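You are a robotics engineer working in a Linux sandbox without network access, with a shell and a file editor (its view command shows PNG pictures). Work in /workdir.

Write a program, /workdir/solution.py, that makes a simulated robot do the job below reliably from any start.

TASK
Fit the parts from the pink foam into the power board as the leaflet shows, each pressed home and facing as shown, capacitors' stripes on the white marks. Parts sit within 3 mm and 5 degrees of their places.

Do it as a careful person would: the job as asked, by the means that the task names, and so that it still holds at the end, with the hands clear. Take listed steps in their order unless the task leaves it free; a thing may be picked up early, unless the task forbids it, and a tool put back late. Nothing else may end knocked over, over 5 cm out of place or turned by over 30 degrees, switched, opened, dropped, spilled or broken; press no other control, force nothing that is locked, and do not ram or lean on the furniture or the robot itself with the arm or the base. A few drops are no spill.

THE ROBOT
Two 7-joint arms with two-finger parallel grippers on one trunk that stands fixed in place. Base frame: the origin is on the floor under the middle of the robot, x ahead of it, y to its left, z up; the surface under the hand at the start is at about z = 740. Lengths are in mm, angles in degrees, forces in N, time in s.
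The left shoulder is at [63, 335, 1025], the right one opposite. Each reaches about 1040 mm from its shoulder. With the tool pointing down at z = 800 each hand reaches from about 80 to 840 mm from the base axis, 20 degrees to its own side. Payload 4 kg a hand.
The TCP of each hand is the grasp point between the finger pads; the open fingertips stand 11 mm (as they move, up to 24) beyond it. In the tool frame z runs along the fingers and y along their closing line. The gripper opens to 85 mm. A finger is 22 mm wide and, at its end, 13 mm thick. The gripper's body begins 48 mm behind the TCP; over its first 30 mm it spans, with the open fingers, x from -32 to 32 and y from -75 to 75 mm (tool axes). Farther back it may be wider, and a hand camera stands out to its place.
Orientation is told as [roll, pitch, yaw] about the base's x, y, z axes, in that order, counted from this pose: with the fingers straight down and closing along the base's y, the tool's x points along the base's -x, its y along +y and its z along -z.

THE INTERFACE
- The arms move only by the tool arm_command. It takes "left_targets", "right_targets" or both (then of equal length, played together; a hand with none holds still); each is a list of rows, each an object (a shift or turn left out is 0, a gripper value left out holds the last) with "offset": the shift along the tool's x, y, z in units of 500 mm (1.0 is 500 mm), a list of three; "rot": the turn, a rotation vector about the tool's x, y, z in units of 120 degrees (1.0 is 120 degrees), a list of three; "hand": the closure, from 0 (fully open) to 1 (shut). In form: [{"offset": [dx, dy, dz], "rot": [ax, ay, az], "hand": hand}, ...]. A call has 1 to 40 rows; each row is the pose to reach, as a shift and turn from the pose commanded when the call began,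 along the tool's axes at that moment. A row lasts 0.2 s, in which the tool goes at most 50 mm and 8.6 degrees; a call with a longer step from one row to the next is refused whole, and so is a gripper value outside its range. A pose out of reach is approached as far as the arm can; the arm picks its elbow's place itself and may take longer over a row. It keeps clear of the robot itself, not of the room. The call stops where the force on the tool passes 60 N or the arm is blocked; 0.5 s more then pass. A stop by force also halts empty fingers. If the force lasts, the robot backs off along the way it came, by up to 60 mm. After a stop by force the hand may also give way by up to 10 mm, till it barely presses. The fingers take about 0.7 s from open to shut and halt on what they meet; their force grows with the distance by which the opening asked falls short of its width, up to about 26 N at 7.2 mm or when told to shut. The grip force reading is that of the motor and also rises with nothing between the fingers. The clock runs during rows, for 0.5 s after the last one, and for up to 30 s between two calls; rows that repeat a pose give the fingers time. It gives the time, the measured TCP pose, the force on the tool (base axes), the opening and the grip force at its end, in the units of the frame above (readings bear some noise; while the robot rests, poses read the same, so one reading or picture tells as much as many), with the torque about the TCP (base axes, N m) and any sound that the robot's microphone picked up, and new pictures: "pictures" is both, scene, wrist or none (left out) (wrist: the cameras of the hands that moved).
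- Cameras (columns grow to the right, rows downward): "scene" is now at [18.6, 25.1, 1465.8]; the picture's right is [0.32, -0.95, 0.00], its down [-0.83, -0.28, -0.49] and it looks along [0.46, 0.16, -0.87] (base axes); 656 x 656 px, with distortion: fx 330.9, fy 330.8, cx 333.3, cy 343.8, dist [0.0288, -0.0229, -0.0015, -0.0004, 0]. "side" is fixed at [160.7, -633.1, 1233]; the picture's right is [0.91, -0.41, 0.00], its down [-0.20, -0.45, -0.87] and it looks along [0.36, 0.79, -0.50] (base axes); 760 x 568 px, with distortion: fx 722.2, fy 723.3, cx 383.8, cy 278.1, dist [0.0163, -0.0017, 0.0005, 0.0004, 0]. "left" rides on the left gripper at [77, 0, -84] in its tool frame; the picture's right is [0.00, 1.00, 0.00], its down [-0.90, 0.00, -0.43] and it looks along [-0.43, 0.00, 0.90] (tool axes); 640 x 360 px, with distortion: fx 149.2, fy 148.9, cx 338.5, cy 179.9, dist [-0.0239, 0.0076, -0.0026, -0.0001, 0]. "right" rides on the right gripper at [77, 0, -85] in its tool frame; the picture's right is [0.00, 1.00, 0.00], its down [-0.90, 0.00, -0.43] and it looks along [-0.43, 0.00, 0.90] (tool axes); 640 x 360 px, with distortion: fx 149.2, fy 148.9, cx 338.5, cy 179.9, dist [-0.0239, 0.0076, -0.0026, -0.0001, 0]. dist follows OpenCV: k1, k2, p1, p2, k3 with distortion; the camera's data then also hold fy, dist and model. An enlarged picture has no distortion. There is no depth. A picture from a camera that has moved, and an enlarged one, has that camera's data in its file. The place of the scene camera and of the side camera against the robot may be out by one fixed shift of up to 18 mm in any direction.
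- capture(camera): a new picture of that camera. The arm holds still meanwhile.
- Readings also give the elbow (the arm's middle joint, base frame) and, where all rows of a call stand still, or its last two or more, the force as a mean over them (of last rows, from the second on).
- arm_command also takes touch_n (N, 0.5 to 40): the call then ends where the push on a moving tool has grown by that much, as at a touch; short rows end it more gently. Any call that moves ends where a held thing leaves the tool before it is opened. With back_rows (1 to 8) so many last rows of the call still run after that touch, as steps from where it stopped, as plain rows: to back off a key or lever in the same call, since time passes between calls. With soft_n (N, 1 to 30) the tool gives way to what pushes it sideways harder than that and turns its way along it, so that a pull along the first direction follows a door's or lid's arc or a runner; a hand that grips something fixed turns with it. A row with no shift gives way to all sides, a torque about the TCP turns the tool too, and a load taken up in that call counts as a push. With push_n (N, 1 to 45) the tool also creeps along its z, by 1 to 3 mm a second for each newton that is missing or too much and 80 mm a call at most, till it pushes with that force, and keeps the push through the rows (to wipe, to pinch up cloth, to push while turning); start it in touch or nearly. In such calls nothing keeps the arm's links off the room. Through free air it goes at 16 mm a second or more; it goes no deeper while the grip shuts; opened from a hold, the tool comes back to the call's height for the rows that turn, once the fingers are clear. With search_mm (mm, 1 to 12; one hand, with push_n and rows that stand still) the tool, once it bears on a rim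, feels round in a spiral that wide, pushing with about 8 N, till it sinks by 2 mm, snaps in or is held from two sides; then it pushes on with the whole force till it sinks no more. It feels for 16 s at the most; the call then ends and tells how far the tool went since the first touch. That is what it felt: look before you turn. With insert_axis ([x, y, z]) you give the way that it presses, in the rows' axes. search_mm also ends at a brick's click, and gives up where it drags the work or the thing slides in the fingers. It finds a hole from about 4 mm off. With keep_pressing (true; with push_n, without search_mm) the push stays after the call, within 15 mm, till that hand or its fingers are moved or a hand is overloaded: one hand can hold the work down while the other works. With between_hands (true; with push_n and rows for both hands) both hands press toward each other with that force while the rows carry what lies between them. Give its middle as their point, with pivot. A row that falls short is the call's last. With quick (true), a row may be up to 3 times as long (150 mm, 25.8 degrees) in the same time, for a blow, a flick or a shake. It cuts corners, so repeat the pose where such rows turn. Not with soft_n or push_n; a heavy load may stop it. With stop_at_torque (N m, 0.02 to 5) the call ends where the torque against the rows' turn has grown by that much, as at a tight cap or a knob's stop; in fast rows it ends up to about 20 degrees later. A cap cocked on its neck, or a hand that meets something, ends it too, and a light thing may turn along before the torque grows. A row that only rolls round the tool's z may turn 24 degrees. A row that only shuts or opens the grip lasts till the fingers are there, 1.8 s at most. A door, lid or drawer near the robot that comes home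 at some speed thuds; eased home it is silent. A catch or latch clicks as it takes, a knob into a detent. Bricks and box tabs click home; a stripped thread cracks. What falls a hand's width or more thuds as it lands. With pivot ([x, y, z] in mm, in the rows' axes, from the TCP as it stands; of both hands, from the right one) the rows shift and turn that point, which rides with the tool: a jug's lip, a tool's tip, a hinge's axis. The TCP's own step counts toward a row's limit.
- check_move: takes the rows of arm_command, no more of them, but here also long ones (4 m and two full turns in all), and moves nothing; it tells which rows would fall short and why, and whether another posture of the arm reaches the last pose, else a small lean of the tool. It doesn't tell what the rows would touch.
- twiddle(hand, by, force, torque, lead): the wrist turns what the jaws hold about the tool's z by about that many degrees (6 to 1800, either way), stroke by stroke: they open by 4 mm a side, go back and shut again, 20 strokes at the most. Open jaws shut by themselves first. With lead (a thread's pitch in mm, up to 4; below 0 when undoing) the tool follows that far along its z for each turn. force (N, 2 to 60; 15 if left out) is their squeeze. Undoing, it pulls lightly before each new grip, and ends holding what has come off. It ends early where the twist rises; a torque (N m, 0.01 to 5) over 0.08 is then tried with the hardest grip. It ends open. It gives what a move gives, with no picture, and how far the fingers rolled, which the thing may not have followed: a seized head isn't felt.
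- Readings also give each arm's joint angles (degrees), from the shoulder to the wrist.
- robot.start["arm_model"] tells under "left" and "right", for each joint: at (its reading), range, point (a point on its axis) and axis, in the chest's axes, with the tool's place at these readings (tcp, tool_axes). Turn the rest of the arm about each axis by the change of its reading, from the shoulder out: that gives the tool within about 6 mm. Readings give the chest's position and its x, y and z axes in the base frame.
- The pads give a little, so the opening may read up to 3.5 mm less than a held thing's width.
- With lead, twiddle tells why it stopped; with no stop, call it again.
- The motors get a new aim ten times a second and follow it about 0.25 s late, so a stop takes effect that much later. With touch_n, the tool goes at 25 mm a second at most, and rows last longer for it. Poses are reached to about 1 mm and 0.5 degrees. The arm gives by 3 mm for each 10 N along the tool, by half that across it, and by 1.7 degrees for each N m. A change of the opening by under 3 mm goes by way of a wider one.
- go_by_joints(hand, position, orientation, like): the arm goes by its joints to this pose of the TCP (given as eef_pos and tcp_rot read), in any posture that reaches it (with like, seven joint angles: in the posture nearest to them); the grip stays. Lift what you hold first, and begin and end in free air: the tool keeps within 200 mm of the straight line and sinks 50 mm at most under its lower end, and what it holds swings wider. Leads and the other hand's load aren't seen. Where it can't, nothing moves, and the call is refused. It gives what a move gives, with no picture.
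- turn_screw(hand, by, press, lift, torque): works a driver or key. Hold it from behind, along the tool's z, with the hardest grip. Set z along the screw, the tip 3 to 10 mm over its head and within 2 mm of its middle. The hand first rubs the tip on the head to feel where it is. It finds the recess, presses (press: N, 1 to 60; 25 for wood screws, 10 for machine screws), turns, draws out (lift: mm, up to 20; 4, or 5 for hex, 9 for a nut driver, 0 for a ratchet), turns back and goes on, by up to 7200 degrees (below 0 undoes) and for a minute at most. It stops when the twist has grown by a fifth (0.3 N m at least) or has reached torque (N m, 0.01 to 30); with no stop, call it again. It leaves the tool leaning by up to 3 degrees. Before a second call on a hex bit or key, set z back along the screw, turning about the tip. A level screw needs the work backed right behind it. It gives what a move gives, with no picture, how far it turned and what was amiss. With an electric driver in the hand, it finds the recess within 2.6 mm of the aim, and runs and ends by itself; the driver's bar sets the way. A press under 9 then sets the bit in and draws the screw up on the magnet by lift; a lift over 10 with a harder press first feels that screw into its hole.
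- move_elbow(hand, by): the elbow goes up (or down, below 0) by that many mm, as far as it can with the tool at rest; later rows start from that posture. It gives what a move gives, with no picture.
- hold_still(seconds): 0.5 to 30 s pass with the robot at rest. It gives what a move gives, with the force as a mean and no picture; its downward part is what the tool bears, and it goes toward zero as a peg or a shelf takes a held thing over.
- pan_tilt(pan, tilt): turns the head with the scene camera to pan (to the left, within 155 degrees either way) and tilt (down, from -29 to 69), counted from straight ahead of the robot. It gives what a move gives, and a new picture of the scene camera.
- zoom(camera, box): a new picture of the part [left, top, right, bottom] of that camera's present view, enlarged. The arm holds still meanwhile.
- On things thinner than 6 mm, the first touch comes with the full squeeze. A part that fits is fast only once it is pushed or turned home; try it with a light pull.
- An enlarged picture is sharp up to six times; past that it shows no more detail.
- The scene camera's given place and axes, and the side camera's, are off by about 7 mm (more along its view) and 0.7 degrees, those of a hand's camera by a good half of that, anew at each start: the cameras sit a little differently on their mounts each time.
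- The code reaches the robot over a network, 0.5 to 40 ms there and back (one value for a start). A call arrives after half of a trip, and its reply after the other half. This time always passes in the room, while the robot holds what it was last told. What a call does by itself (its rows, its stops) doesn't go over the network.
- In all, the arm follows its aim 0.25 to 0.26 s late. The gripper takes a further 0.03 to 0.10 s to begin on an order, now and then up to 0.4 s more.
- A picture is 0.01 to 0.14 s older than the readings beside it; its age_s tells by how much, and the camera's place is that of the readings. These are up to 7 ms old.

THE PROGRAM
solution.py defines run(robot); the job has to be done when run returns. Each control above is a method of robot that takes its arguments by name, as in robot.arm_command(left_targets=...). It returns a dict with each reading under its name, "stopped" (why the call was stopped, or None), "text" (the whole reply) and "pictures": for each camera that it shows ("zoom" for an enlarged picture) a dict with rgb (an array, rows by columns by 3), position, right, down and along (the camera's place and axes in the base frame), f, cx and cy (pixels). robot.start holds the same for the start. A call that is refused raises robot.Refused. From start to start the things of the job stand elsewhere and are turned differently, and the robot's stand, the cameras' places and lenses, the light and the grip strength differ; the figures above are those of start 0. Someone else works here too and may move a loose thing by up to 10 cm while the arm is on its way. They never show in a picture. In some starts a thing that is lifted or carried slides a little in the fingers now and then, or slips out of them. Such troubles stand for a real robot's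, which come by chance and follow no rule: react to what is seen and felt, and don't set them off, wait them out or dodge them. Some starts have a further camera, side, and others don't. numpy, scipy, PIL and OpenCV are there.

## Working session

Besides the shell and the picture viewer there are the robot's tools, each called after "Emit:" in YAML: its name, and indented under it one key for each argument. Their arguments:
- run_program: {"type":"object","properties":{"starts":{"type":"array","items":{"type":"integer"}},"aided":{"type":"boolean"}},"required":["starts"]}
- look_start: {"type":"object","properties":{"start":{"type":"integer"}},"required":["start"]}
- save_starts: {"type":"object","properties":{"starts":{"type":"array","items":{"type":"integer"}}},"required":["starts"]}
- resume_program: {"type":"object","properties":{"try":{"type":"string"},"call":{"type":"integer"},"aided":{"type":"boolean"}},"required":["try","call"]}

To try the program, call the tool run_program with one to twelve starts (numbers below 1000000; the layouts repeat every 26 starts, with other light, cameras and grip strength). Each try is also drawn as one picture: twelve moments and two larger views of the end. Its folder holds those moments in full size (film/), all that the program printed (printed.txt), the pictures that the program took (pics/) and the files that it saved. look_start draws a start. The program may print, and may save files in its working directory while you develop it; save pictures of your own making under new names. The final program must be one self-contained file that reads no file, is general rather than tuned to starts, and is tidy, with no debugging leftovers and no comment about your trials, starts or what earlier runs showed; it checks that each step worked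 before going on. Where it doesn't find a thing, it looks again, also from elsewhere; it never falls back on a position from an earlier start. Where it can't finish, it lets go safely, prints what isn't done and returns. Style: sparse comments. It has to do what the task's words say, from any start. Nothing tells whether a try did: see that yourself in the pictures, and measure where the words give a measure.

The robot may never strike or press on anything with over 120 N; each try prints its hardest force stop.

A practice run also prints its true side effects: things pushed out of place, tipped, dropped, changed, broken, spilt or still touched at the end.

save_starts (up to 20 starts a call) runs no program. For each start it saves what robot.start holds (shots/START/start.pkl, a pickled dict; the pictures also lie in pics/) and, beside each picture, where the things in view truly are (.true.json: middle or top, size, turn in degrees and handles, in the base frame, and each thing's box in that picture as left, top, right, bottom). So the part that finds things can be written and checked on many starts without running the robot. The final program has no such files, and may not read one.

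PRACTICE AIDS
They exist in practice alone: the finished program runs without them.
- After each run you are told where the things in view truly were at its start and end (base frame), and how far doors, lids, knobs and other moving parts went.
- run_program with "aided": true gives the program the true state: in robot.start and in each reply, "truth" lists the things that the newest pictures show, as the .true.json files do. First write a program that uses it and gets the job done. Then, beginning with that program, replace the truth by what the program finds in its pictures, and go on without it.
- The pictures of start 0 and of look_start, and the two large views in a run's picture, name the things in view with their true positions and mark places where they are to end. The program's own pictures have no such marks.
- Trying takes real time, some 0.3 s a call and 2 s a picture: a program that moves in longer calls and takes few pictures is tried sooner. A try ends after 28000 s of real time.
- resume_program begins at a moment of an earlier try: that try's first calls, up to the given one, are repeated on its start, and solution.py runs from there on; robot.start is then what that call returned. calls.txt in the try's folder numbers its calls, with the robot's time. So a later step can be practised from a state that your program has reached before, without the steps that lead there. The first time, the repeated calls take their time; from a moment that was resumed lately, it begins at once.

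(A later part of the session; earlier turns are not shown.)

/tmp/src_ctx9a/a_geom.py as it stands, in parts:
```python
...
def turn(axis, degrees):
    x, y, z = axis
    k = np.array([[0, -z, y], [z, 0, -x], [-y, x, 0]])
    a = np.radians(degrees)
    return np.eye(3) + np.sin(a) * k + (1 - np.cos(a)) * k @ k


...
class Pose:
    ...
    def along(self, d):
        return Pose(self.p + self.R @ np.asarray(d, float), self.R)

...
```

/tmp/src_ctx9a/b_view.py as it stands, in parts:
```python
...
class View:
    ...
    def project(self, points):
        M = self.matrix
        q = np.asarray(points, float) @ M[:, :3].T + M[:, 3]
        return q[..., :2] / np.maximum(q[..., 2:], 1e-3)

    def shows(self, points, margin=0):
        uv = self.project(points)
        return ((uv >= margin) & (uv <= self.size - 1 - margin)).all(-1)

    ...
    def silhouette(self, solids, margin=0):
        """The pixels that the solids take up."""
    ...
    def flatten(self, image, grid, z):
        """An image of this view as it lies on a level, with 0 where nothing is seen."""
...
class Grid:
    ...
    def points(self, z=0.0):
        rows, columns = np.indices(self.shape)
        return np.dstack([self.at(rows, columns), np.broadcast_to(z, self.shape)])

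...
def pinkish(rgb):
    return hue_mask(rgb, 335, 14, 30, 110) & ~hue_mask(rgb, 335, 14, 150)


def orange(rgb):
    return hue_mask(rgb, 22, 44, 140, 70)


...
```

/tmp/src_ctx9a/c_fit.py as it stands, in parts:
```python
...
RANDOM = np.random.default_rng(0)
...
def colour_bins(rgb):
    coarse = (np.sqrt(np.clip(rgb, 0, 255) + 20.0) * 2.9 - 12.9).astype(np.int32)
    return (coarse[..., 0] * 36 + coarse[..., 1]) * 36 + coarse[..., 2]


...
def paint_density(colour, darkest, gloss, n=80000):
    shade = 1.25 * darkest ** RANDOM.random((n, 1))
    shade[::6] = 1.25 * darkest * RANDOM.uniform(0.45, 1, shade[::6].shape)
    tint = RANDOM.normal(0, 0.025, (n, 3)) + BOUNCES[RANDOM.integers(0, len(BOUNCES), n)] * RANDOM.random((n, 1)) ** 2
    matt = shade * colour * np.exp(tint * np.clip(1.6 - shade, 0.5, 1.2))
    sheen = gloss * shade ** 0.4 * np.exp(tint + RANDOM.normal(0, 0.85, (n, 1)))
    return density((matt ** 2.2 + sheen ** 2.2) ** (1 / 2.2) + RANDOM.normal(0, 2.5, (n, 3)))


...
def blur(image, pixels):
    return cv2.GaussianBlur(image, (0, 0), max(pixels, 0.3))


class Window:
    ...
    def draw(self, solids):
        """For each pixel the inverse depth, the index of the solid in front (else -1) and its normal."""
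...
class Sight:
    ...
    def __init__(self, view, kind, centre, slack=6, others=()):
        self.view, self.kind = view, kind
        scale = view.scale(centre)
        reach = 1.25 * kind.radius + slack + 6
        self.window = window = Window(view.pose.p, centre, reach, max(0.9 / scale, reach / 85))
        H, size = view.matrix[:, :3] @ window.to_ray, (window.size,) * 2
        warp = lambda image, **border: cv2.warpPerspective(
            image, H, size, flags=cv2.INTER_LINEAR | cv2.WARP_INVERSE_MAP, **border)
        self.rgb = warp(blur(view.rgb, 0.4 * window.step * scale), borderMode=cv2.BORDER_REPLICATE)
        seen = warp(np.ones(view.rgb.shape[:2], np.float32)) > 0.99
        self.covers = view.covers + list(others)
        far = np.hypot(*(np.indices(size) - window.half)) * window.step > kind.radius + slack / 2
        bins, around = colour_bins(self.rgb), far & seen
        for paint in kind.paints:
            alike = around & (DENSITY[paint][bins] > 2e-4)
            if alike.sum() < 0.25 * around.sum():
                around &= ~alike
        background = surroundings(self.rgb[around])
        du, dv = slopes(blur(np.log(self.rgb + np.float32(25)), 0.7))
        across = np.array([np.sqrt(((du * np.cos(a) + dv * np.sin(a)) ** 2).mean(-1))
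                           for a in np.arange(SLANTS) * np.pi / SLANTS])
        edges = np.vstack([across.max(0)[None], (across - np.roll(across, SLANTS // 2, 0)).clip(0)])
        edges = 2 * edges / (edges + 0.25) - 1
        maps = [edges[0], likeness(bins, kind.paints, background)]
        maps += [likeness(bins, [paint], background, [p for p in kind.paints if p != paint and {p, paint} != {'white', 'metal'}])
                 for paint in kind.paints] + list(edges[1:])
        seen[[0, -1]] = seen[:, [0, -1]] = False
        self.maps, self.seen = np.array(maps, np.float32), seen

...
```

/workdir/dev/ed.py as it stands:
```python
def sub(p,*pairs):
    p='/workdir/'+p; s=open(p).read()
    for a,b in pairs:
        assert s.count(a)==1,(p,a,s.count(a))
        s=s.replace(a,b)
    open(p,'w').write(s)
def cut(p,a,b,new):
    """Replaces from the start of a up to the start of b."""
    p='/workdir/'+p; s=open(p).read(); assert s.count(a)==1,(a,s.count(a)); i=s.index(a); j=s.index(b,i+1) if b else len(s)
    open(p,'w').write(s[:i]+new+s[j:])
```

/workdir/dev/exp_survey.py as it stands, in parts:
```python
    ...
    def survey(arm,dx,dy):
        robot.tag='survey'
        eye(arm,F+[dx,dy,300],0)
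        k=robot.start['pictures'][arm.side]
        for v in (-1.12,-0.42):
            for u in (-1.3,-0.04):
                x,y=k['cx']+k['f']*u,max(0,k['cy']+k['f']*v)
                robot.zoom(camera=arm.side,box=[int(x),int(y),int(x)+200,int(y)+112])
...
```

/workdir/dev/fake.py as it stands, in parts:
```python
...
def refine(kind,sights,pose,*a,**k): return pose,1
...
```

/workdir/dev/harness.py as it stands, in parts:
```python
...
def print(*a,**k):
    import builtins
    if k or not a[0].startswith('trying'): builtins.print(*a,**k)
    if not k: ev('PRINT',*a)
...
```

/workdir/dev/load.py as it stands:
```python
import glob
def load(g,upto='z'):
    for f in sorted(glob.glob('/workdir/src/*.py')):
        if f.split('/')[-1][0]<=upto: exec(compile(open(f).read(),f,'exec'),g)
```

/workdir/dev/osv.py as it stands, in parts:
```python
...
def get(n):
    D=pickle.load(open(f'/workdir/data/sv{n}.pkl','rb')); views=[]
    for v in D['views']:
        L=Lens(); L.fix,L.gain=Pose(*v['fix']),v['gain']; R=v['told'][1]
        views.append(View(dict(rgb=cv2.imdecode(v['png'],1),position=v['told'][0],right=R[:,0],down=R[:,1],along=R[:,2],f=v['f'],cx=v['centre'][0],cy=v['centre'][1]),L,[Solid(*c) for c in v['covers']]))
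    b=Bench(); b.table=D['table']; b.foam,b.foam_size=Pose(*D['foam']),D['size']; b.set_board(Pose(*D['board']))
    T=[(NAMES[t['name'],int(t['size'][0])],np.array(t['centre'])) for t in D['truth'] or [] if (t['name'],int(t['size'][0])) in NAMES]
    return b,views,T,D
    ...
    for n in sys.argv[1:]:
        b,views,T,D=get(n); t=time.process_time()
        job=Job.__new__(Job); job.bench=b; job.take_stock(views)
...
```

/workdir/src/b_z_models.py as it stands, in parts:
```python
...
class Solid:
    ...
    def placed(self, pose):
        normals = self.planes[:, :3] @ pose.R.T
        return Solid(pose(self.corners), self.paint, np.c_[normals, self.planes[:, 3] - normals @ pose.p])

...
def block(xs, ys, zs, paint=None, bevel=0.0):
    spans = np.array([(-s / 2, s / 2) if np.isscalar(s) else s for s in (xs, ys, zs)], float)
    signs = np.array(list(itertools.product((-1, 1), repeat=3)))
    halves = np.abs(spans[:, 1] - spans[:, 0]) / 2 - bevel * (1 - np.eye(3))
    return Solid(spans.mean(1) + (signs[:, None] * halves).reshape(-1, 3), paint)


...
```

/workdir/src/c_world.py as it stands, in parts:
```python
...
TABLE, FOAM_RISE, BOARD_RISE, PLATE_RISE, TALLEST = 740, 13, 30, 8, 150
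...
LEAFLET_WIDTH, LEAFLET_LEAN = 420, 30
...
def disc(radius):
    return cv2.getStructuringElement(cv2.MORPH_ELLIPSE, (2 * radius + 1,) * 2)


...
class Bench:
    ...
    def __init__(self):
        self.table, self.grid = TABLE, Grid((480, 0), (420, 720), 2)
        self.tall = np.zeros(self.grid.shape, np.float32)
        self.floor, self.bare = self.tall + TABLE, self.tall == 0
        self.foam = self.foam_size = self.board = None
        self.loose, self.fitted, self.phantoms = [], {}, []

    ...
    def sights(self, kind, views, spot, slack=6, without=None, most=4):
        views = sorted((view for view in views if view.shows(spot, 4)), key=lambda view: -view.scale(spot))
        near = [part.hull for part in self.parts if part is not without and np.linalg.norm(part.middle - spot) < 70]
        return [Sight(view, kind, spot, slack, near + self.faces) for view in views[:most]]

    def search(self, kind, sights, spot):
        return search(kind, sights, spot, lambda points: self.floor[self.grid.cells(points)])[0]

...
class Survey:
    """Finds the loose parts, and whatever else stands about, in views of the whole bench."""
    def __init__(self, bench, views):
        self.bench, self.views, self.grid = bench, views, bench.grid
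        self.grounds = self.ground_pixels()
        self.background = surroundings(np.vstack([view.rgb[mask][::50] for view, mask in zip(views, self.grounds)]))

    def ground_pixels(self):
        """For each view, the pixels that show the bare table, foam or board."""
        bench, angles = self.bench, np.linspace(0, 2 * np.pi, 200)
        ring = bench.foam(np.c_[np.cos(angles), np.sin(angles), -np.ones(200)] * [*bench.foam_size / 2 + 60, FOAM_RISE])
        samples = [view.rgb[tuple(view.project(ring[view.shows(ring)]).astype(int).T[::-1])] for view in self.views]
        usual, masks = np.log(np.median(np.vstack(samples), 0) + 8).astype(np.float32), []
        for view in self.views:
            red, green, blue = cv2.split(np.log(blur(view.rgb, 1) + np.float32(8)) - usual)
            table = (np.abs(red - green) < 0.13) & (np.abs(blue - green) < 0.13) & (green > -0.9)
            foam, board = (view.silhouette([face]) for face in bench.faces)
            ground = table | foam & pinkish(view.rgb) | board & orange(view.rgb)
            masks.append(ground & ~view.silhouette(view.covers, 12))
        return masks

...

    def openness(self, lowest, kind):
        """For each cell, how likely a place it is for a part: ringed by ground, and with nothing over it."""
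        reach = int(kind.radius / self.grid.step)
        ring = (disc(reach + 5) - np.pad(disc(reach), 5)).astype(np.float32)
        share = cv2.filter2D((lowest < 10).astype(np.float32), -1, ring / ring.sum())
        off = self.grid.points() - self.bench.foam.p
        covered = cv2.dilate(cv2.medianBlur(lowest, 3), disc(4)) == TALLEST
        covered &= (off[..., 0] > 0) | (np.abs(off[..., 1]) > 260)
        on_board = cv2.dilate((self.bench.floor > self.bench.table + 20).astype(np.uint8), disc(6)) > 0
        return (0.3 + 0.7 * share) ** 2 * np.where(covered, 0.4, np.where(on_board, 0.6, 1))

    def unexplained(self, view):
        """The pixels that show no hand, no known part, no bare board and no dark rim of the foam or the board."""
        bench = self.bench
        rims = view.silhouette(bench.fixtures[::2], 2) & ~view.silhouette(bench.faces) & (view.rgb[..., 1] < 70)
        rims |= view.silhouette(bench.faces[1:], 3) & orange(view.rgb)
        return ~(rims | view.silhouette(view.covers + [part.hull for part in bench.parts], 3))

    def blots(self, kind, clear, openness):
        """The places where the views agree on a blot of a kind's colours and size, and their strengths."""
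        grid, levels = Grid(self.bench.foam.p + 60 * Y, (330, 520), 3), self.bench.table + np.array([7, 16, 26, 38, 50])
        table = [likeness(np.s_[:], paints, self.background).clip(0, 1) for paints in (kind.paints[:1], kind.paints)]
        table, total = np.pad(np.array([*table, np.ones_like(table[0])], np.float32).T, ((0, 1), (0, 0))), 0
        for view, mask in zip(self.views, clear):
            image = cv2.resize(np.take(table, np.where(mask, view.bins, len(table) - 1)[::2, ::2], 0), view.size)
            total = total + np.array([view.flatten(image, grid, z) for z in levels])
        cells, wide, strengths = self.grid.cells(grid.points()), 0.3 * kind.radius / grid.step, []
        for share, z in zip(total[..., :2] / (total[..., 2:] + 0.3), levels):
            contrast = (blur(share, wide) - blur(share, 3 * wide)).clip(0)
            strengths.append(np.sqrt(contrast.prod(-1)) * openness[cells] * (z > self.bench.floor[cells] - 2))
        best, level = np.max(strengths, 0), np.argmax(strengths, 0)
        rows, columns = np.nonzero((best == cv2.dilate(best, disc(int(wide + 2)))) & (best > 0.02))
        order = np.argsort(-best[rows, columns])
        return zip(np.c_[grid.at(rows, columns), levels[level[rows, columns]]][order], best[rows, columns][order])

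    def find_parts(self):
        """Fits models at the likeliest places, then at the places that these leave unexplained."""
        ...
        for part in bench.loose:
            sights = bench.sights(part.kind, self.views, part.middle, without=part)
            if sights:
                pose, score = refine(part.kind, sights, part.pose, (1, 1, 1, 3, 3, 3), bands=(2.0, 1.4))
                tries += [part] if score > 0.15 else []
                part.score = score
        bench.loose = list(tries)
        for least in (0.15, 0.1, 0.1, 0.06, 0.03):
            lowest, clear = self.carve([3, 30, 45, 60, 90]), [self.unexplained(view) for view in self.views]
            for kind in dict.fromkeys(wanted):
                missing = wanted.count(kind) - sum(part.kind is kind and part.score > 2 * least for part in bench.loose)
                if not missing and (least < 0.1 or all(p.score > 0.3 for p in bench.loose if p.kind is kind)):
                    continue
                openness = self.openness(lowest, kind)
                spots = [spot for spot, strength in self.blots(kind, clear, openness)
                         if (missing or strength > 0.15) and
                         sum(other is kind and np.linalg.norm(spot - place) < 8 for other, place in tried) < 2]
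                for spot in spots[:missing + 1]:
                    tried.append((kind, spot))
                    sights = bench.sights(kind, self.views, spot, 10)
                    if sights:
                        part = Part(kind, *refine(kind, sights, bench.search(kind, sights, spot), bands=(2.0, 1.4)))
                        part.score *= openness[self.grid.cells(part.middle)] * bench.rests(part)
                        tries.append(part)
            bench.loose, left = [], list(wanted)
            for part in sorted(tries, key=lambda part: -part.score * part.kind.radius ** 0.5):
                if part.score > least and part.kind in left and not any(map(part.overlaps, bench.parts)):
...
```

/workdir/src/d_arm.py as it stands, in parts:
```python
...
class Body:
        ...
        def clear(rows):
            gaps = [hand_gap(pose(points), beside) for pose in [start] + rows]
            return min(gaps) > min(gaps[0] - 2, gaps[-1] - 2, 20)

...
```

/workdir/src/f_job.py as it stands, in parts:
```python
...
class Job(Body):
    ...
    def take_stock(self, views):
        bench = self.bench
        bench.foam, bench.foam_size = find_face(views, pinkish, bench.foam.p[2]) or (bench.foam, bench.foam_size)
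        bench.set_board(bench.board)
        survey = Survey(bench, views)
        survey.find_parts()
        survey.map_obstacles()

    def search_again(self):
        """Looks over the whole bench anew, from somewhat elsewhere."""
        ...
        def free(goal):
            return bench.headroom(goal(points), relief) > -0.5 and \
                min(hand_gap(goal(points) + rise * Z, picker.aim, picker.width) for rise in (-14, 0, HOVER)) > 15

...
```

View /workdir/pics/t.png

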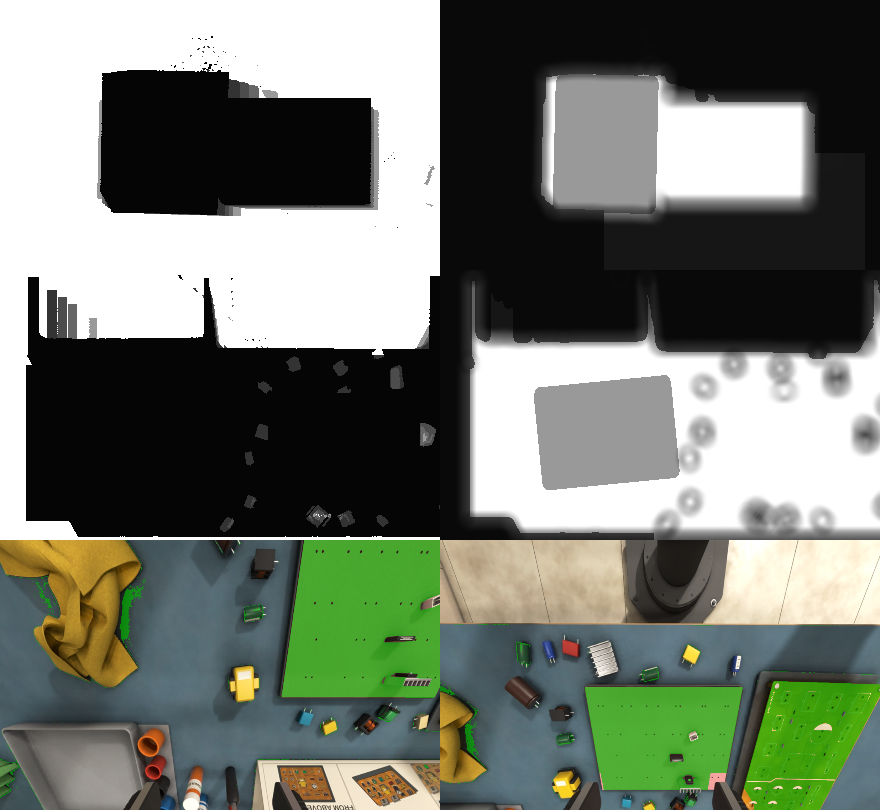

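```bash
cd /workdir; cp -r src /tmp/src_ctx10a; cat > dev/e1.py <<'E'
from ed import *
cut('src/c_world.py','    def ground_pixels(self):','    def openness(','''    def table_colour(self, lens):
        """The logarithm of the commonest colour that a camera sees around the foam."""
        bench, angles = self.bench, np.linspace(0, 2 * np.pi, 60)
        ring = bench.foam(np.vstack([np.c_[np.cos(angles), np.sin(angles), -np.ones(60)] * [*bench.foam_size * size, FOAM_RISE]
                                     for size in (0.75, 0.9, 1.05)]))
        ring = ring[bench.floor[self.grid.cells(ring)] < bench.table + 1]
        samples = np.log(8.0 + np.vstack([view.rgb[tuple(view.project(ring[view.shows(ring)]).astype(int).T[::-1])]
                                          for view in self.views if view.lens is lens]))
        tints = samples - 0.9 * samples[:, 1:2]
        alike = cdist(tints, tints) < 0.08
        return np.median(samples[alike[alike.sum(1).argmax()]], 0).astype(np.float32)

    def ground_pixels(self, view):
        """The pixels that show the bare table, foam or board."""
        red, green, blue = cv2.split(np.log(blur(view.rgb, 1) + np.float32(8)) - self.table_colour(view.lens))
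        table = (np.abs(red - green) < 0.13) & (np.abs(blue - green) < 0.13) & (green > -0.9)
        foam, board = (view.silhouette([face]) for face in self.bench.faces)
        return (table | foam & pinkish(view.rgb) | board & orange(view.rgb)) & ~view.silhouette(view.covers, 12)

    def carve(self, rises, backdrop=()):
        """Bounds the height of unknown things: the way to any bit of ground that is seen is free."""
        known = self.bench.fixtures + [part.hull for part in self.bench.parts] + list(backdrop)
        masks = [cv2.erode((ground | view.silhouette(known, 5)).astype(np.uint8), disc(2))
                 for view, ground in zip(self.views, self.grounds)]
        lowest = np.full(self.grid.shape, TALLEST, np.float32)
        for rise in rises[::-1]:
            for view, mask in zip(self.views, masks):
                lowest[view.flatten(mask, self.grid, self.bench.table + rise) > 0] = rise
        return lowest

    def map_obstacles(self):
        bench, lowest = self.bench, self.carve(range(0, TALLEST, 10))
        bench.bare = bare = cv2.morphologyEx((lowest == 0).astype(np.uint8), cv2.MORPH_OPEN, disc(3)) > 0
        ahead = np.indices(self.grid.shape)[1] - np.percentile(bare.argmax(1)[bare.any(1)], 30)
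        bench.tall = cv2.dilate(np.where((cv2.medianBlur(lowest, 5) > 30) & (ahead > 6), lowest, 0), disc(2))
        foot, bench.leaflet = self.leaflet_foot(), []
        if foot:
            behind, aside, _ = np.moveaxis(foot.inv()(self.grid.points()), -1, 0)
            ramp = np.clip(behind / np.tan(np.radians(LEAFLET_LEAN)), 0, 2 * TALLEST)
            bench.tall = np.where((np.abs(aside) < LEAFLET_WIDTH / 2 + 18) & (behind > -20), ramp, bench.tall)
            sheet = block((4, 5), LEAFLET_WIDTH + 20, (0, 2 * TALLEST), 'paper')
            bench.leaflet = [sheet.placed(foot @ Pose(R=turn(Y, LEAFLET_LEAN)))]

    def leaflet_foot(self):
        """The leaflet leans back from the straightest stretch of what stands behind the foam. Gives its middle, or None."""
        origin, tall, depths, lines = self.bench.foam.p - FOAM_RISE * Z, self.bench.tall, np.arange(100, 450, 2), []
        cells = self.grid.points(origin[2]) - origin
        front = cells[np.arange(len(tall)), ((tall > 0) & (cells[..., 0] > 0)).argmax(1)]
        for yaw in np.arange(-30, 30, 0.5):
            near = (np.abs(front @ turn(Z, yaw)[:, 0] - depths[:, None]) < 3).astype(np.float32)
            shares = cv2.blur(near, (LEAFLET_WIDTH // self.grid.step, 1), borderType=cv2.BORDER_CONSTANT)
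            depth, row = np.unravel_index(shares.argmax(), shares.shape)
            lines.append((shares.max(), yaw, depths[depth], front[row] @ turn(Z, yaw)[:, 1]))
        share, yaw, depth, middle = max(lines)
        return Pose(origin, turn(Z, yaw)).along((depth, middle, 0)) if share > 0.6 else None

''')
sub('src/c_world.py',
 ("self.grounds = self.ground_pixels()","self.grounds = [self.ground_pixels(view) for view in views]"),
 ("self.loose, self.fitted, self.phantoms = [], {}, []","self.loose, self.fitted, self.phantoms, self.leaflet = [], {}, [], []"),
 ("near + self.faces) for view","near + self.faces + self.leaflet) for view"),
 ("view.silhouette(view.covers + [part.hull for part in bench.parts], 3))","view.silhouette(view.covers + bench.leaflet + [part.hull for part in bench.parts], 3))"),
 ("lowest, clear = self.carve([3, 30, 45, 60, 90]), [self.unexplained(view) for view in self.views]",
  "lowest, clear = self.carve([3, 30, 45, 60, 90], bench.leaflet), [self.unexplained(view) for view in self.views]"),
 ("no known part, no bare board","no known part, no leaflet, no bare board"),
 ("        off = self.grid.points() - self.bench.foam.p\n        covered = cv2.dilate(cv2.medianBlur(lowest, 3), disc(4)) == TALLEST\n",
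  "        off = self.grid.points() - self.bench.foam.p\n        covered = (cv2.dilate(cv2.medianBlur(lowest, 3), disc(4)) == TALLEST) | (self.bench.tall > TALLEST)\n"))
sub('src/c_fit.py',("        bins, around = colour_bins(self.rgb), far & seen\n","        paper = window.draw([solid for solid in others if solid.paint == 'paper'])[1] >= 0\n        bins, around = colour_bins(self.rgb), far & seen & ~paper\n"))
sub('src/f_job.py',("        survey.find_parts()\n","        survey.map_obstacles()\n        survey.find_parts()\n"))
E
dev/py e1.py; time dev/sv 5 14 11 17 18 0
```

```text
0 15 19 t13 MISS | WRONG | C10.37 T10.29 HS0.23 HS0.20
5 15 19 t13 MISS | WRONG | T10.37 C10.34 HS0.33 HS0.32
11 15 19 t19 MISS CX[ 244. -154.  745.] | WRONG CX[646.  30. 750.]0.03 | C10.32 HS0.29 T10.26 HS0.26
14 15 19 t15 MISS BD[493. -45. 760.] | WRONG BD[ 686. -215.  752.]0.18 | C10.43 T10.32 HS0.33 HS0.22
17 15 19 t15 MISS | WRONG | C10.43 T10.36 HS0.25 HS0.14
18 15 19 t14 MISS | WRONG | T10.37 C10.33 HS0.29 HS0.24
real	0m48.892s
user	1m33.511s
sys	0m1.739s
```

```bash
cd /workdir; cat > dev/t71.py <<'E'
import cv2,numpy as np
a=[cv2.imread(f'/workdir/pics/sv{n}.jpg')[40:520,250:900] for n in (11,14,17)]
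cv2.imwrite('/workdir/pics/t.png',np.hstack(a))
E
dev/py t71.py
```

```text
(no output)
```

View /workdir/pics/t.png

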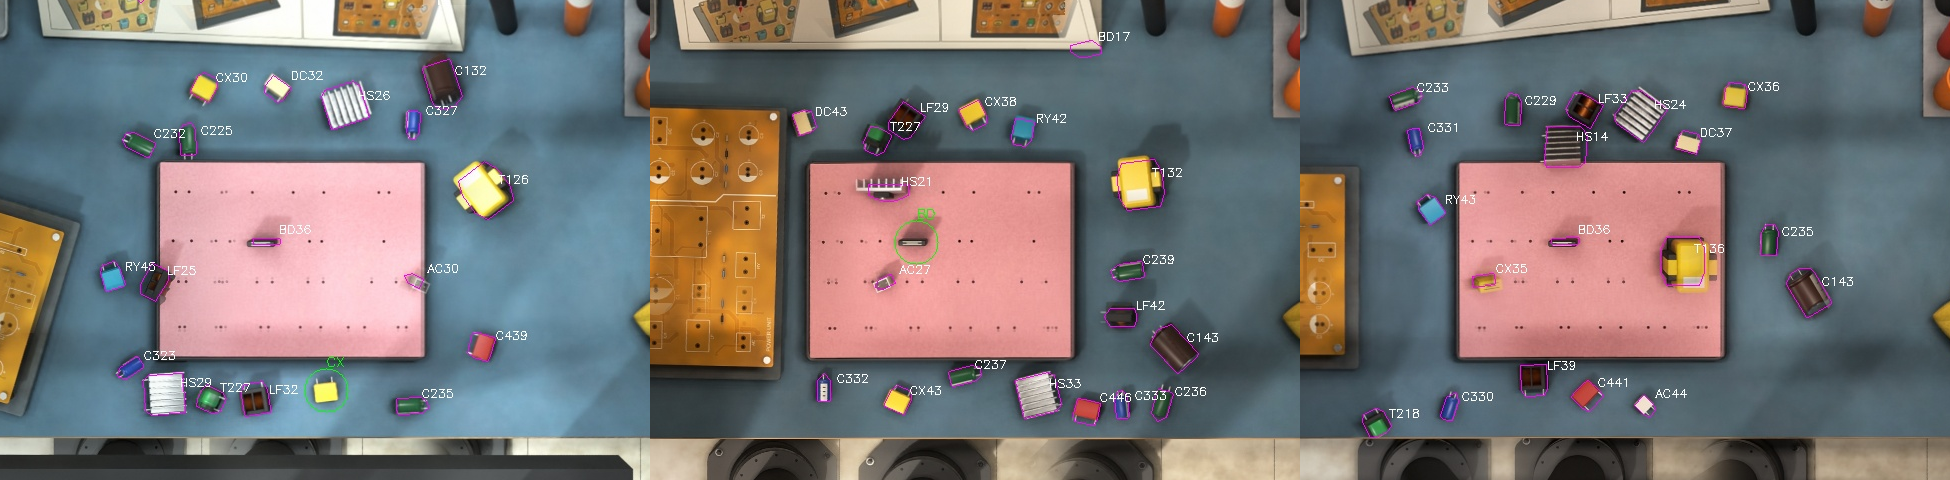

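```bash
cd /workdir; cat > dev/t72.py <<'E'
from osv import *
for n,key in ((11,'CX'),(14,'BD')):
    b,views,T,D=get(n); s=Survey(b,views); s.map_obstacles(); kind=KINDS[key]
    low=s.carve([3,30,45,60,90],b.leaflet); op=s.openness(low,kind); clear=[s.unexplained(v) for v in views]
    print(n,[c for k,c in T if k==key],*['%s %.2f'%x for x in list(s.blots(kind,clear,op))[:9]])
    for k,c in T:
        if k==key:
            si=b.sights(kind,views,c,10); print('  ',[v.rgb[tuple(v.project(c+3*Z).astype(int)[::-1])] for v in views if v.shows(c,4)],'%.2f'%refine(kind,si,b.search(kind,si,c),bands=(2.0,1.4))[1],op[b.grid.cells(c)].round(2)*100)
    v=views[0]; im=v.rgb.copy(); im[~clear[0]]//=2; cv2.imwrite(f'/workdir/pics/t{n}.png',im[...,::-1])
E
dev/py t72.py
```

```text
11 [array([542., -31., 745.]), array([ 244., -154.,  745.])] [ 547. -105.  747.] 0.38 [652.  33. 790.] 0.37 [664.  54. 778.] 0.37 [676.  78. 766.] 0.37 [544. -36. 747.] 0.35 [676.  36. 766.] 0.30 [631.  33. 756.] 0.28 [646.  60. 747.] 0.25 [247. 138. 790.] 0.23
   [array([254, 254,  68], dtype=uint8), array([255, 238,  66], dtype=uint8), array([246, 230,  70], dtype=uint8), array([249, 231,  72], dtype=uint8)] 0.33 100.0
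   [array([255, 254,  79], dtype=uint8), array([255, 255, 110], dtype=uint8), array([247, 237,  84], dtype=uint8)] 0.30 99.0
14 [array([493., -45., 760.])] [ 417. -251.  766.] 0.52 [ 684. -215.  790.] 0.43 [ 768. -275.  766.] 0.41 [495. -44. 756.] 0.35 [540. -17. 766.] 0.35 [591.  -5. 747.] 0.33 [612. -41. 747.] 0.30 [ 396. -296.  747.] 0.28 [618.  82. 756.] 0.26
   [array([53, 49, 45], dtype=uint8), array([58, 41, 39], dtype=uint8), array([53, 37, 36], dtype=uint8), array([213, 202, 183], dtype=uint8), array([174, 162, 148], dtype=uint8), array([51, 34, 32], dtype=uint8)] 0.34 100.0
```

View /workdir/pics/t14.png

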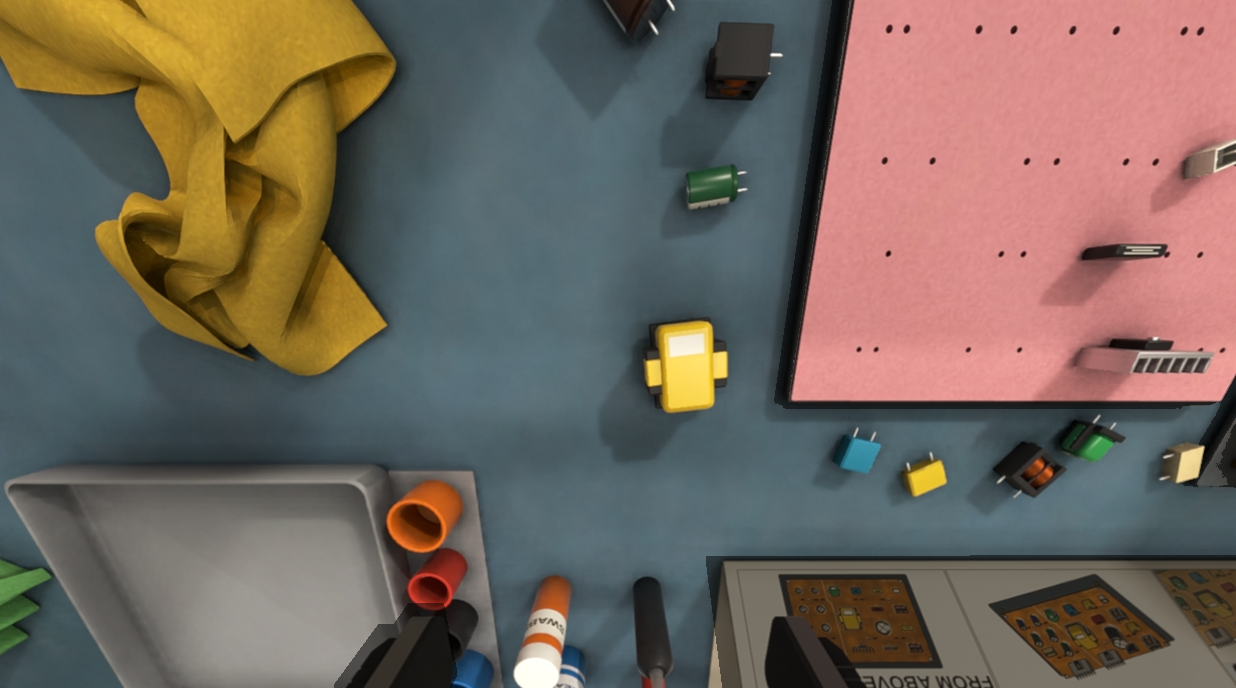

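```bash
cd /workdir; cat > dev/e2.py <<'E'
from ed import *
sub('src/c_world.py',
 ("covered = (cv2.dilate(cv2.medianBlur(lowest, 3), disc(4)) == TALLEST) | (self.bench.tall > TALLEST)\n","covered = cv2.dilate(cv2.medianBlur(lowest, 3), disc(4)) == TALLEST\n"),
 ("            sheet = block(","            self.sheltered = (np.abs(aside) < LEAFLET_WIDTH / 2 + 80) & (behind > 10)\n            sheet = block("),
 ("        self.bench, self.views, self.grid = bench, views, bench.grid\n","        self.bench, self.views, self.grid, self.sheltered = bench, views, bench.grid, False\n"),
 ("            lowest, clear = self.carve([3, 30, 45, 60, 90], bench.leaflet), [self.unexplained(view) for view in self.views]\n",
  "            lowest = np.where(self.sheltered, np.float32(TALLEST), self.carve([3, 30, 45, 60, 90], bench.leaflet))\n            clear = [self.unexplained(view) for view in self.views]\n"))
sub('src/c_fit.py',("    tint = RANDOM.normal(0, 0.025","    shade[1::12] = RANDOM.uniform(1.25, 1.55, shade[1::12].shape)\n    tint = RANDOM.normal(0, 0.025"))
E
dev/py e2.py; time dev/sv
```

```text
0 15 19 t15 MISS | WRONG | T10.35 C10.32 HS0.30 HS0.21
5 15 19 t14 MISS | WRONG | T10.35 C10.34 HS0.33 HS0.33
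9 15 19 t17 MISS | WRONG | C10.39 HS0.27 T10.21 HS0.20
11 15 19 t17 MISS | WRONG | T10.33 HS0.28 C10.27 HS0.20
12 15 19 t18 MISS | WRONG | T10.27 C10.29 HS0.22 HS0.21
13 15 19 t15 MISS | WRONG | T10.37 C10.41 HS0.31 HS0.30
14 15 19 t17 MISS BD[493. -45. 760.] | WRONG BD[537. -16. 764.]0.25 | C10.42 T10.32 HS0.32 HS0.13
17 15 19 t16 MISS | WRONG | C10.43 T10.37 HS0.24 HS0.15
18 15 19 t15 MISS | WRONG | T10.37 C10.34 HS0.28 HS0.23
21 15 19 t16 MISS | WRONG | T10.37 C10.28 HS0.23 HS0.21
23 15 19 t14 MISS | WRONG | C10.38 T10.31 HS0.20 HS0.15
25 15 19 t13 MISS | WRONG | C10.40 T10.34 HS0.29 HS0.21
real	1m41.942s
user	3m16.256s
sys	0m4.166s
```

```bash
cd /workdir; cat > dev/e3.py <<'E'
from ed import *
cut('src/c_world.py',"                spots = [spot for spot, strength in self.blots(kind","                    tried.append((kind, spot))",
'''                looks = lambda spot: sum(other is kind and np.linalg.norm(spot - place) < 8 for other, place in tried)
                spots = sorted(((strength * 0.6 ** looks(spot), spot) for spot, strength in self.blots(kind, clear, openness)
                                if (missing or strength > 0.15) and looks(spot) < 2), key=lambda item: -item[0])
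                for _, spot in spots[:missing + 2]:
''')
sub('src/c_world.py',("        order = np.argsort(-best[rows, columns])\n        return zip(np.c_[grid.at(rows, columns), levels[level[rows, columns]]][order], best[rows, columns][order])",
"        return zip(np.c_[grid.at(rows, columns), levels[level[rows, columns]]], best[rows, columns])"))
sub('dev/osv.py',("        b,views,T,D=get(n); t=time.process_time()","        b,views,T,D=get(n); t=time.process_time(); RANDOM.random(int(time.time())%1000)"))
E
dev/py e3.py; time dev/sv; dev/sv 14 14 17 17 23 23
```

```text
0 15 19 t16 MISS | WRONG | T10.36 C10.37 HS0.31 HS0.20
5 15 19 t14 MISS | WRONG | T10.35 C10.35 HS0.34 HS0.31
9 15 19 t18 MISS | WRONG | C10.39 HS0.27 T10.23 HS0.20
11 15 19 t19 MISS | WRONG | T10.31 HS0.29 C10.27 HS0.19
12 15 19 t18 MISS | WRONG | C10.34 T10.29 HS0.24 HS0.20
13 15 19 t17 MISS | WRONG | C10.39 T10.35 HS0.31 HS0.28
14 15 19 t15 MISS | WRONG | C10.45 T10.34 HS0.32 HS0.24
17 15 19 t17 MISS | WRONG | C10.42 T10.34 HS0.21 HS0.13
18 15 19 t14 MISS | WRONG | T10.39 C10.35 HS0.28 HS0.23
21 15 19 t16 MISS | WRONG | T10.36 C10.28 HS0.23 HS0.20
23 15 19 t15 MISS | WRONG | C10.37 T10.32 HS0.22 HS0.21
25 15 19 t14 MISS | WRONG | C10.39 T10.34 HS0.23 HS0.19
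14 15 19 t15 MISS | WRONG | C10.44 T10.31 HS0.32 HS0.21
14 15 19 t15 MISS | WRONG | C10.44 T10.31 HS0.32 HS0.21
17 15 19 t16 MISS | WRONG | C10.42 T10.37 HS0.22 HS0.09
17 15 19 t16 MISS | WRONG | C10.42 T10.37 HS0.22 HS0.09
23 15 19 t15 MISS | WRONG | C10.35 T10.30 HS0.23 HS0.17
23 15 19 t15 MISS | WRONG | C10.35 T10.30 HS0.23 HS0.17
real	1m45.973s
user	3m22.830s
sys	0m3.713s
```

```bash
cd /workdir; grep -a -E "^#1[0-9]{3} " runs/023_start18/events.txt | grep -a -v "creep\|dots" | awk -F'[# ]' '$2>=1015 && $2<=1420' | cut -c1-170; cat dev/sheet.py; ls runs/023_start18/fit | grep HS | tr '\n' ' '
```

```text
#1019  fit press T1 score 0.38 margin 0.16 mid [423.4 238.4 784.8] z [ 0.1 -0.  10. ] d [-0.6 -0.  -1.2] [-0.7  0.2  0.3] cpu 0.3
#1019 == fit 15 T1 DONE clock 1336.8 cpu 96 q3 0.4 -29.8
#1026  fit inspect HS score 0.33 margin 0.02 mid [ 513.9 -218.2  751. ] z [9.7 2.3 0.1] d [-0.  -0.2 -0.1] [-0.5  0.1  0.3] cpu 0.8
#1026 plan HS give right cost 2.2 tilt 24 w 40.0/50 at [ 511.4 -230.2  776.4]
#1028  fit pick HS score 0.37 d [ 0.   0.5 -0.3] [-0.9 -0.1 -1.1]
#1035 TROUBLE in pick Trouble the fingers did not close on the heat sink as planned
#1035 PRINT trying again: the fingers did not close on the heat sink as planned
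#1046  fit inspect HS score 0.20 margin 0.01 mid [589.8  65.4 751.9] z [ 7.   7.1 -0.7] d [0.2 0.3 0.6] [ 2.7 -2.   0.7] cpu 0.9
#1046  fit inspect HS score 0.23 margin 0.01 mid [589.6  64.1 747.4] z [-6.7 -7.4  0. ] d [ 0.2 -1.6 -0.4] [  -5.8 -176.9    1. ] cpu 0.8
#1046  fit inspect HS score 0.23 margin 0.06 mid [589.4  64.  747.4] z [-6.7 -7.4  0.1] d [0.  0.1 0.1] [-1.4  0.3  0.2] cpu 0.9
#1046  fit inspect HS score 0.23 margin 0.04 mid [589.5  64.1 747.1] z [-6.6 -7.5  0.4] d [-0.1 -0.6  0.3] [-2.2  1.1  1. ] cpu 0.9
#1046  fit inspect HS score 0.19 margin 0.00 mid [590.   65.  750.8] z [-6.9 -7.1  0.9] d [-0.7 -1.   0.2] [  1.3 178.1   5.1] cpu 0.9
#1046  fit inspect HS score 0.23 margin 0.02 mid [589.7  64.3 747.5] z [-6.7 -7.4  0.1] d [ 0.2 -0.2 -0. ] [  -3.1 -179.6    1.7] cpu 0.9
#1046  fit inspect HS score 0.22 margin 0.00 mid [589.6  64.1 747.3] z [-6.7 -7.4  0.3] d [ 0.8 -1.4 -0.4] [   1.6 -179.9   -2.6] cpu 0.9
#1046 plan HS give right cost 0.2 tilt 1 w 40.0/50 at [593.8  68.5 764.5]
#1048  fit pick HS score 0.37 d [-0.2  0.9 -0.2] [-0.3  0.1  0.6]
#1054  pull HS -0.21 z 770.3 w 40.0 other 1
#1055  held right w 40.0 at [10.9 -0.  18. ] z [-10.   0.   0.]
#1059  fit measure HS score 0.29 margin 0.21 mid [408.9 -66.4 815.5] z [1.5 7.4 6.5] d [-0.7 -2.3  2.2] [3.  1.2 0.5] cpu 0.3
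#1071  held left w 10.2 at [ 0.6  4.1 49.3] z [  0.2  -0.  -10. ]
#1073  fit measure HS score 0.35 margin 0.28 mid [408.3 -66.8 814.6] z [1.8 7.5 6.4] d [ 0.3  0.4 -0.3] [ 0.4 -1.7  0.1] cpu 0.4
#1077  holes False [0. 0. 0.]
#1077 TROUBLE in insert Lost the holes for the heat sink are not where they were seen
#1077 PRINT trying again: the holes for the heat sink are not where they were seen
#1126 stock 3 foam [420.4 -57.9 753. ] [193.2 262.9] board [423.4 249.9 769.9] -90.0 table 740.0 C10.37[644 -27 755] HS0.34[439 -83 773] HS0.20[ 511 -203  749] cpu 112
#1137  fit inspect HS score 0.34 margin 0.07 mid [439.  -83.  773.7] z [5.1 8.6 0.1] d [ 0.  -0.  -0.1] [ 0.1  0.  -0.4] cpu 1.0
#1137 plan HS give right cost 0.4 tilt 1 w 15.3/25 at [436.2 -88.5 796.1]
#1140  fit pick HS score 0.37 d [-0.  -0.3 -0.3] [0.  0.8 0.9]
#1150  pull HS -0.18 z 801.5 w 15.6 other 1
#1151  held right w 15.6 at [10.4  1.6 22.1] z [-10.   0.  -0.]
#1155  fit measure HS score 0.28 margin 0.15 mid [405.9 -58.3 813.6] z [2.1 7.2 6.7] d [-0.7  0.8 -0.4] [-1.6 -1.   0.7] cpu 0.4
#1165  held left w 40.1 at [ 1.6 -0.  47.2] z [ -0.3   0.  -10. ]
#1167  fit measure HS score 0.34 margin 0.25 mid [405.5 -58.8 813.6] z [2.  7.2 6.7] d [ 0.  -0.4 -0.3] [ 0.4  0.  -0.3] cpu 0.6
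#1172  holes True [-0.2  0.6  0. ]
#1176  insert False left part at [-0.2 -0.1 56.6] the left tool went since the first touch: [-0.3, -0.8, -6.0] heard: snap stopped in row 3 (left hand): it sank and bears
#1183  fit measure HS score 0.24 margin 0.13 mid [402.3 -60.9 812.3] z [2.6 7.1 6.6] d [-0.5  1.9 -4.9] [5.9 0.2 0.5] cpu 0.4
#1187  holes False [0. 0. 0.]
#1194  insert True left part at [0.1 0.9 0.5] the left tool went since the first touch: [0.1, -0.1, -3.9] heard: snap stopped in row 3 (left hand): it sank and bears agai
#1202  fit press HS score 0.17 margin 0.11 mid [485.9 245.1 788. ] z [ 0.1 -0.  10. ] d [ 0.3 -0.3  1.5] [-0.6  0.1  0.1] cpu 0.2
#1202 == fit 16 HS DONE clock 1585.9 cpu 118 q3 -75.0 -8.5
#1210  fit inspect HS score 0.34 margin 0.02 mid [ 510.3 -202.6  750.6] z [9.9 1.6 0.4] d [-0.   0.2  0.1] [  1.6 180.   -0.6] cpu 0.8
#1210 plan HS give right cost 2.1 tilt 22 w 40.0/50 at [ 505.9 -213.7  775.9]
#1212  fit pick HS score 0.37 d [ 0.2  0.9 -0.1] [-0.9 -0.3 -0.3]
#1219 TROUBLE in pick Trouble the fingers did not close on the heat sink as planned
#1219 PRINT trying again: the fingers did not close on the heat sink as planned
#1231  fit inspect HS score 0.17 margin 0.02 mid [ 511.2 -194.1  750.5] z [-9.9 -1.1  0.1] d [ 2.4  1.3 -0.6] [-177.8   -3.4   -3.7] cpu 0.9
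#1231  fit inspect HS score 0.16 margin 0.01 mid [ 510.6 -190.3  746.4] z [-9.9 -1.1 -0.4] d [1.7 1.6 2. ] [-179.7   -4.1   -1.4] cpu 0.9
#1231  fit inspect HS score 0.22 margin 0.02 mid [ 511.1 -189.7  751. ] z [9.9 1.3 0.4] d [-0.7  0.9 -0.1] [  3.  179.6  -0.4] cpu 0.9
#1231  fit inspect HS score 0.24 margin 0.02 mid [ 511.  -189.8  751. ] z [9.9 1.2 0.5] d [-0.1  0.2 -0.2] [-0.2  0.1  0.3] cpu 0.9
#1231  fit inspect HS score 0.23 margin 0.03 mid [ 511.1 -189.6  751.1] z [9.9 1.3 0.4] d [-0.1  0.1  0.1] [  0.7 179.9   0.1] cpu 0.9
#1231  fit inspect HS score 0.21 margin 0.04 mid [ 511.2 -189.8  750.7] z [-9.9 -1.2 -0.4] d [-3.8  4.7  0.5] [ 2.5  1.3 -3.8] cpu 0.9
#1231  fit inspect HS score 0.23 margin 0.08 mid [ 511.3 -189.7  750.8] z [9.9 1.2 0.4] d [3.4 4.1 1.4] [-3.2  2.1  0.9] cpu 0.9
#1231 TROUBLE in inspect Lost the heat sink is not where it was seen
#1231 PRINT trying again: the heat sink is not where it was seen
#1273 stock 2 foam [417.9 -49.  753. ] [193.6 263.1] board [423.2 250.4 769.9] -90.0 table 740.0 C10.36[644 -27 755] HS0.07[ 670 -168  764] cpu 133
#1282  fit inspect HS score 0.06 margin 0.01 mid [ 688.5 -166.4  749.4] z [-0.2 10.  -0.7] d [-0.9  8.9  2.7] [-124.2    1.2 -128.7] cpu 0.8
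#1282  fit inspect HS score 0.04 margin 0.01 mid [ 688.4 -162.3  758.8] z [-0.1  6.  -8. ] d [0.4 0.2 2.4] [ 0.5 -0.3 -0.2] cpu 0.9
#1282  fit inspect HS score 0.07 margin 0.03 mid [ 688.4 -159.4  756. ] z [ -0.1  -0.2 -10. ] d [-1.1  5.9  0.2] [  3.    1.2 179.5] cpu 0.9
#1282  fit inspect HS score 0.02 margin 0.01 mid [ 682.1 -154.   754.7] z [  0.3 -10.    0.4] d [-1.6  1.6 -0.2] [ -4.5 -89.2   5.1] cpu 0.8
#1282  fit inspect HS score -0.10 margin 0.01 mid [ 670.4 -166.3  772.5] z [-2.6  4.  -8.8] d [ 3.9  0.1 -5.1] [ -2.7 -13.9  -1.3] cpu 0.9
#1282  fit inspect HS score 0.05 margin 0.01 mid [ 689.4 -185.5  763.2] z [-0.3  9.1 -4.2] d [-2.1  6.2 -0.8] [120.9  -0.  132.9] cpu 0.9
#1282  fit inspect HS score 0.06 margin 0.01 mid [ 689.1 -186.1  755.5] z [ 0.  -0.4 10. ] d [-1.7  0.1 -1.1] [ 0.2 -5.  -0.6] cpu 0.9
#1282 TROUBLE in inspect Lost the heat sink is not where it was seen
#1282 PRINT trying again: the heat sink is not where it was seen
#1325 stock 2 foam [418.  -49.1 753. ] [193.5 263.2] board [423.2 250.4 769.9] -90.0 table 740.0 C10.34[644 -27 755] HS0.04[664 -69 771] cpu 148
#1334  fit inspect HS score 0.05 margin 0.02 mid [651.7 -31.1 757. ] z [-2.   9.5 -2.4] d [-0.1  0.   6.9] [-2.1  3.  -2.3] cpu 1.1
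#1334  fit inspect HS score 0.01 margin 0.00 mid [690.5 -70.6 760.9] z [-0.3 10.  -0.8] d [-4.6  0.1 -0.8] [ 0.3 -1.6  0.8] cpu 0.9
#1334  fit inspect HS score -0.02 margin 0.01 mid [683.7 -69.8 758. ] z [-0.4 10.   0.3] d [ 1.4  0.4 -0.4] [ 1.5 85.8 -0.7] cpu 0.9
#1334  fit inspect HS score 0.04 margin 0.02 mid [648.6 -38.2 757.2] z [ 9.7 -2.  -1.6] d [2.1 2.1 0.3] [ 8.5  0.8 -1. ] cpu 1.0
#1334  fit inspect HS score -0.05 margin 0.01 mid [645.7 -38.1 751.7] z [9.6 2.  2. ] d [-6.1 -3.1  0.2] [-3.1 -3.1  5.6] cpu 1.3
#1334  fit inspect HS score -0.00 margin 0.01 mid [654.  -39.1 775.9] z [ 8.5 -2.6  4.6] d [-6.2  4.4 -3.7] [-11.6 -13.7  -0.8] cpu 1.1
#1334  fit inspect HS score -0.07 margin 0.00 mid [686.7 -82.7 750.6] z [ 0.3 -9.7  2.3] d [ 0.8 -0.5  2.1] [-130.4   -8.5 -118.1] cpu 0.9
#1334 TROUBLE in inspect Lost the heat sink is not where it was seen
#1334 PRINT trying again: the heat sink is not where it was seen
#1380 stock 2 foam [418.  -49.2 753. ] [193.4 263.2] board [423.2 250.4 769.9] -90.0 table 740.0 C10.31[645 -27 756] HS0.05[657  43 769] cpu 164
#1390  fit inspect HS score 0.04 margin 0.01 mid [680.6  32.9 762. ] z [-0.2 10.  -0. ] d [0.9 3.  0.4] [-119.5  -11.9  121.7] cpu 0.9
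#1390  fit inspect HS score 0.20 margin 0.00 mid [685.5  49.2 759.4] z [  0.5 -10.   -0.3] d [-0.2 -0.3 -0.1] [-0.3 -0.   0.5] cpu 1.1
#1390  fit inspect HS score 0.18 margin 0.01 mid [683.4  51.5 762.3] z [  0.  -10.    0.7] d [-1.6 -0.1  0.1] [-0.9 -3.1 -0.1] cpu 1.3
#1390  fit inspect HS score 0.02 margin 0.00 mid [677.3  53.9 755.6] z [ -0.    0.2 -10. ] d [-2.3  5.7 -2. ] [-1.5 92.3 -0.2] cpu 1.0
#1390  fit inspect HS score -0.20 margin 0.01 mid [655.4  42.9 756.8] z [  0.2 -10.   -0.4] d [-0.4 -1.6 -0.1] [-120.    -1.7  121.8] cpu 1.3
#1390  fit inspect HS score -0.01 margin 0.02 mid [683.4  17.8 761.5] z [0.4 1.  9.9] d [-4.1  4.1 -0.7] [ 0.  -2.7 17.9] cpu 1.3
#1390  fit inspect HS score 0.11 margin 0.00 mid [683.9  31.6 764.2] z [-0.3 10.  -0.2] d [-0.4  6.1  0.7] [ 138.     0.  -115.5] cpu 1.2
#1390 plan HS move left cost 9.9 tilt 38 w 38.8/45 at [674.2  51.  778.2]
#1393  fit pick HS score 0.07 d [-0.9  0.6 -1.3] [ 0.2 -2.   1.1]
#1403 TROUBLE in pick Trouble the fingers did not close on the heat sink as planned
#1403 PRINT trying again: the fingers did not close on the heat sink as planned
#1406 TROUBLE in inspect Lost the heat sink is out of reach
#1406 PRINT trying again: the heat sink is out of reach
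import sys,glob,cv2,numpy as np
# sheet.py run pattern from to [width]
d,pat,a,b=sys.argv[1:5]; W=int(sys.argv[5]) if len(sys.argv)>5 else 1600
fs=[f for dd in d.split(',') for f in sorted(glob.glob(f'/workdir/runs/{dd}/fit/*{pat}*.jpg')) if int(a)<=int(f.split('/')[-1][:4])<=int(b)]
rows=[[]]; w=0
for f in fs:
    im=cv2.imread(f)
    if w+im.shape[1]>W: rows.append([]); w=0
    rows[-1].append(im); w+=im.shape[1]
M=np.vstack([np.pad(np.hstack(r),((0,2),(0,W-sum(i.shape[1] for i in r)),(0,0))) for r in rows[:7]])
cv2.imwrite('/workdir/pics/sheet.png',M); print(len(fs),len(rows))
1026_inspect_HS.jpg 1028_pick_HS.jpg 1046_inspect_HS.jpg 1048_pick_HS.jpg 1059_measure_HS.jpg 1073_measure_HS.jpg 1137_inspect_HS.jpg 1140_pick_HS.jpg 1155_measure_HS.jpg 1167_measure_HS.jpg 1183_measure_HS.jpg 1202_press_HS.jpg 1210_inspect_HS.jpg 1212_pick_HS.jpg 1231_inspect_HS.jpg 1282_inspect_HS.jpg 1334_inspect_HS.jpg 1390_inspect_HS.jpg 1393_pick_HS.jpg 1457_inspect_HS.jpg 1507_inspect_HS.jpg 1511_pick_HS.jpg 
```

```bash
cd /workdir; python3 dev/sheet.py 023_start18 HS 1020 1400; dev/lg runs/023_start18 1029 1035 | cut -c1-200; dev/lg runs/023_start18 1174 1177 | cut -c1-330
```

```text
19 6awk: fatal: cannot open file `/workdir/runs/runs/023_start18/log.txt' for reading: No such file or directory
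awk: fatal: cannot open file `/workdir/runs/runs/023_start18/log.txt' for reading: No such file or directory
```

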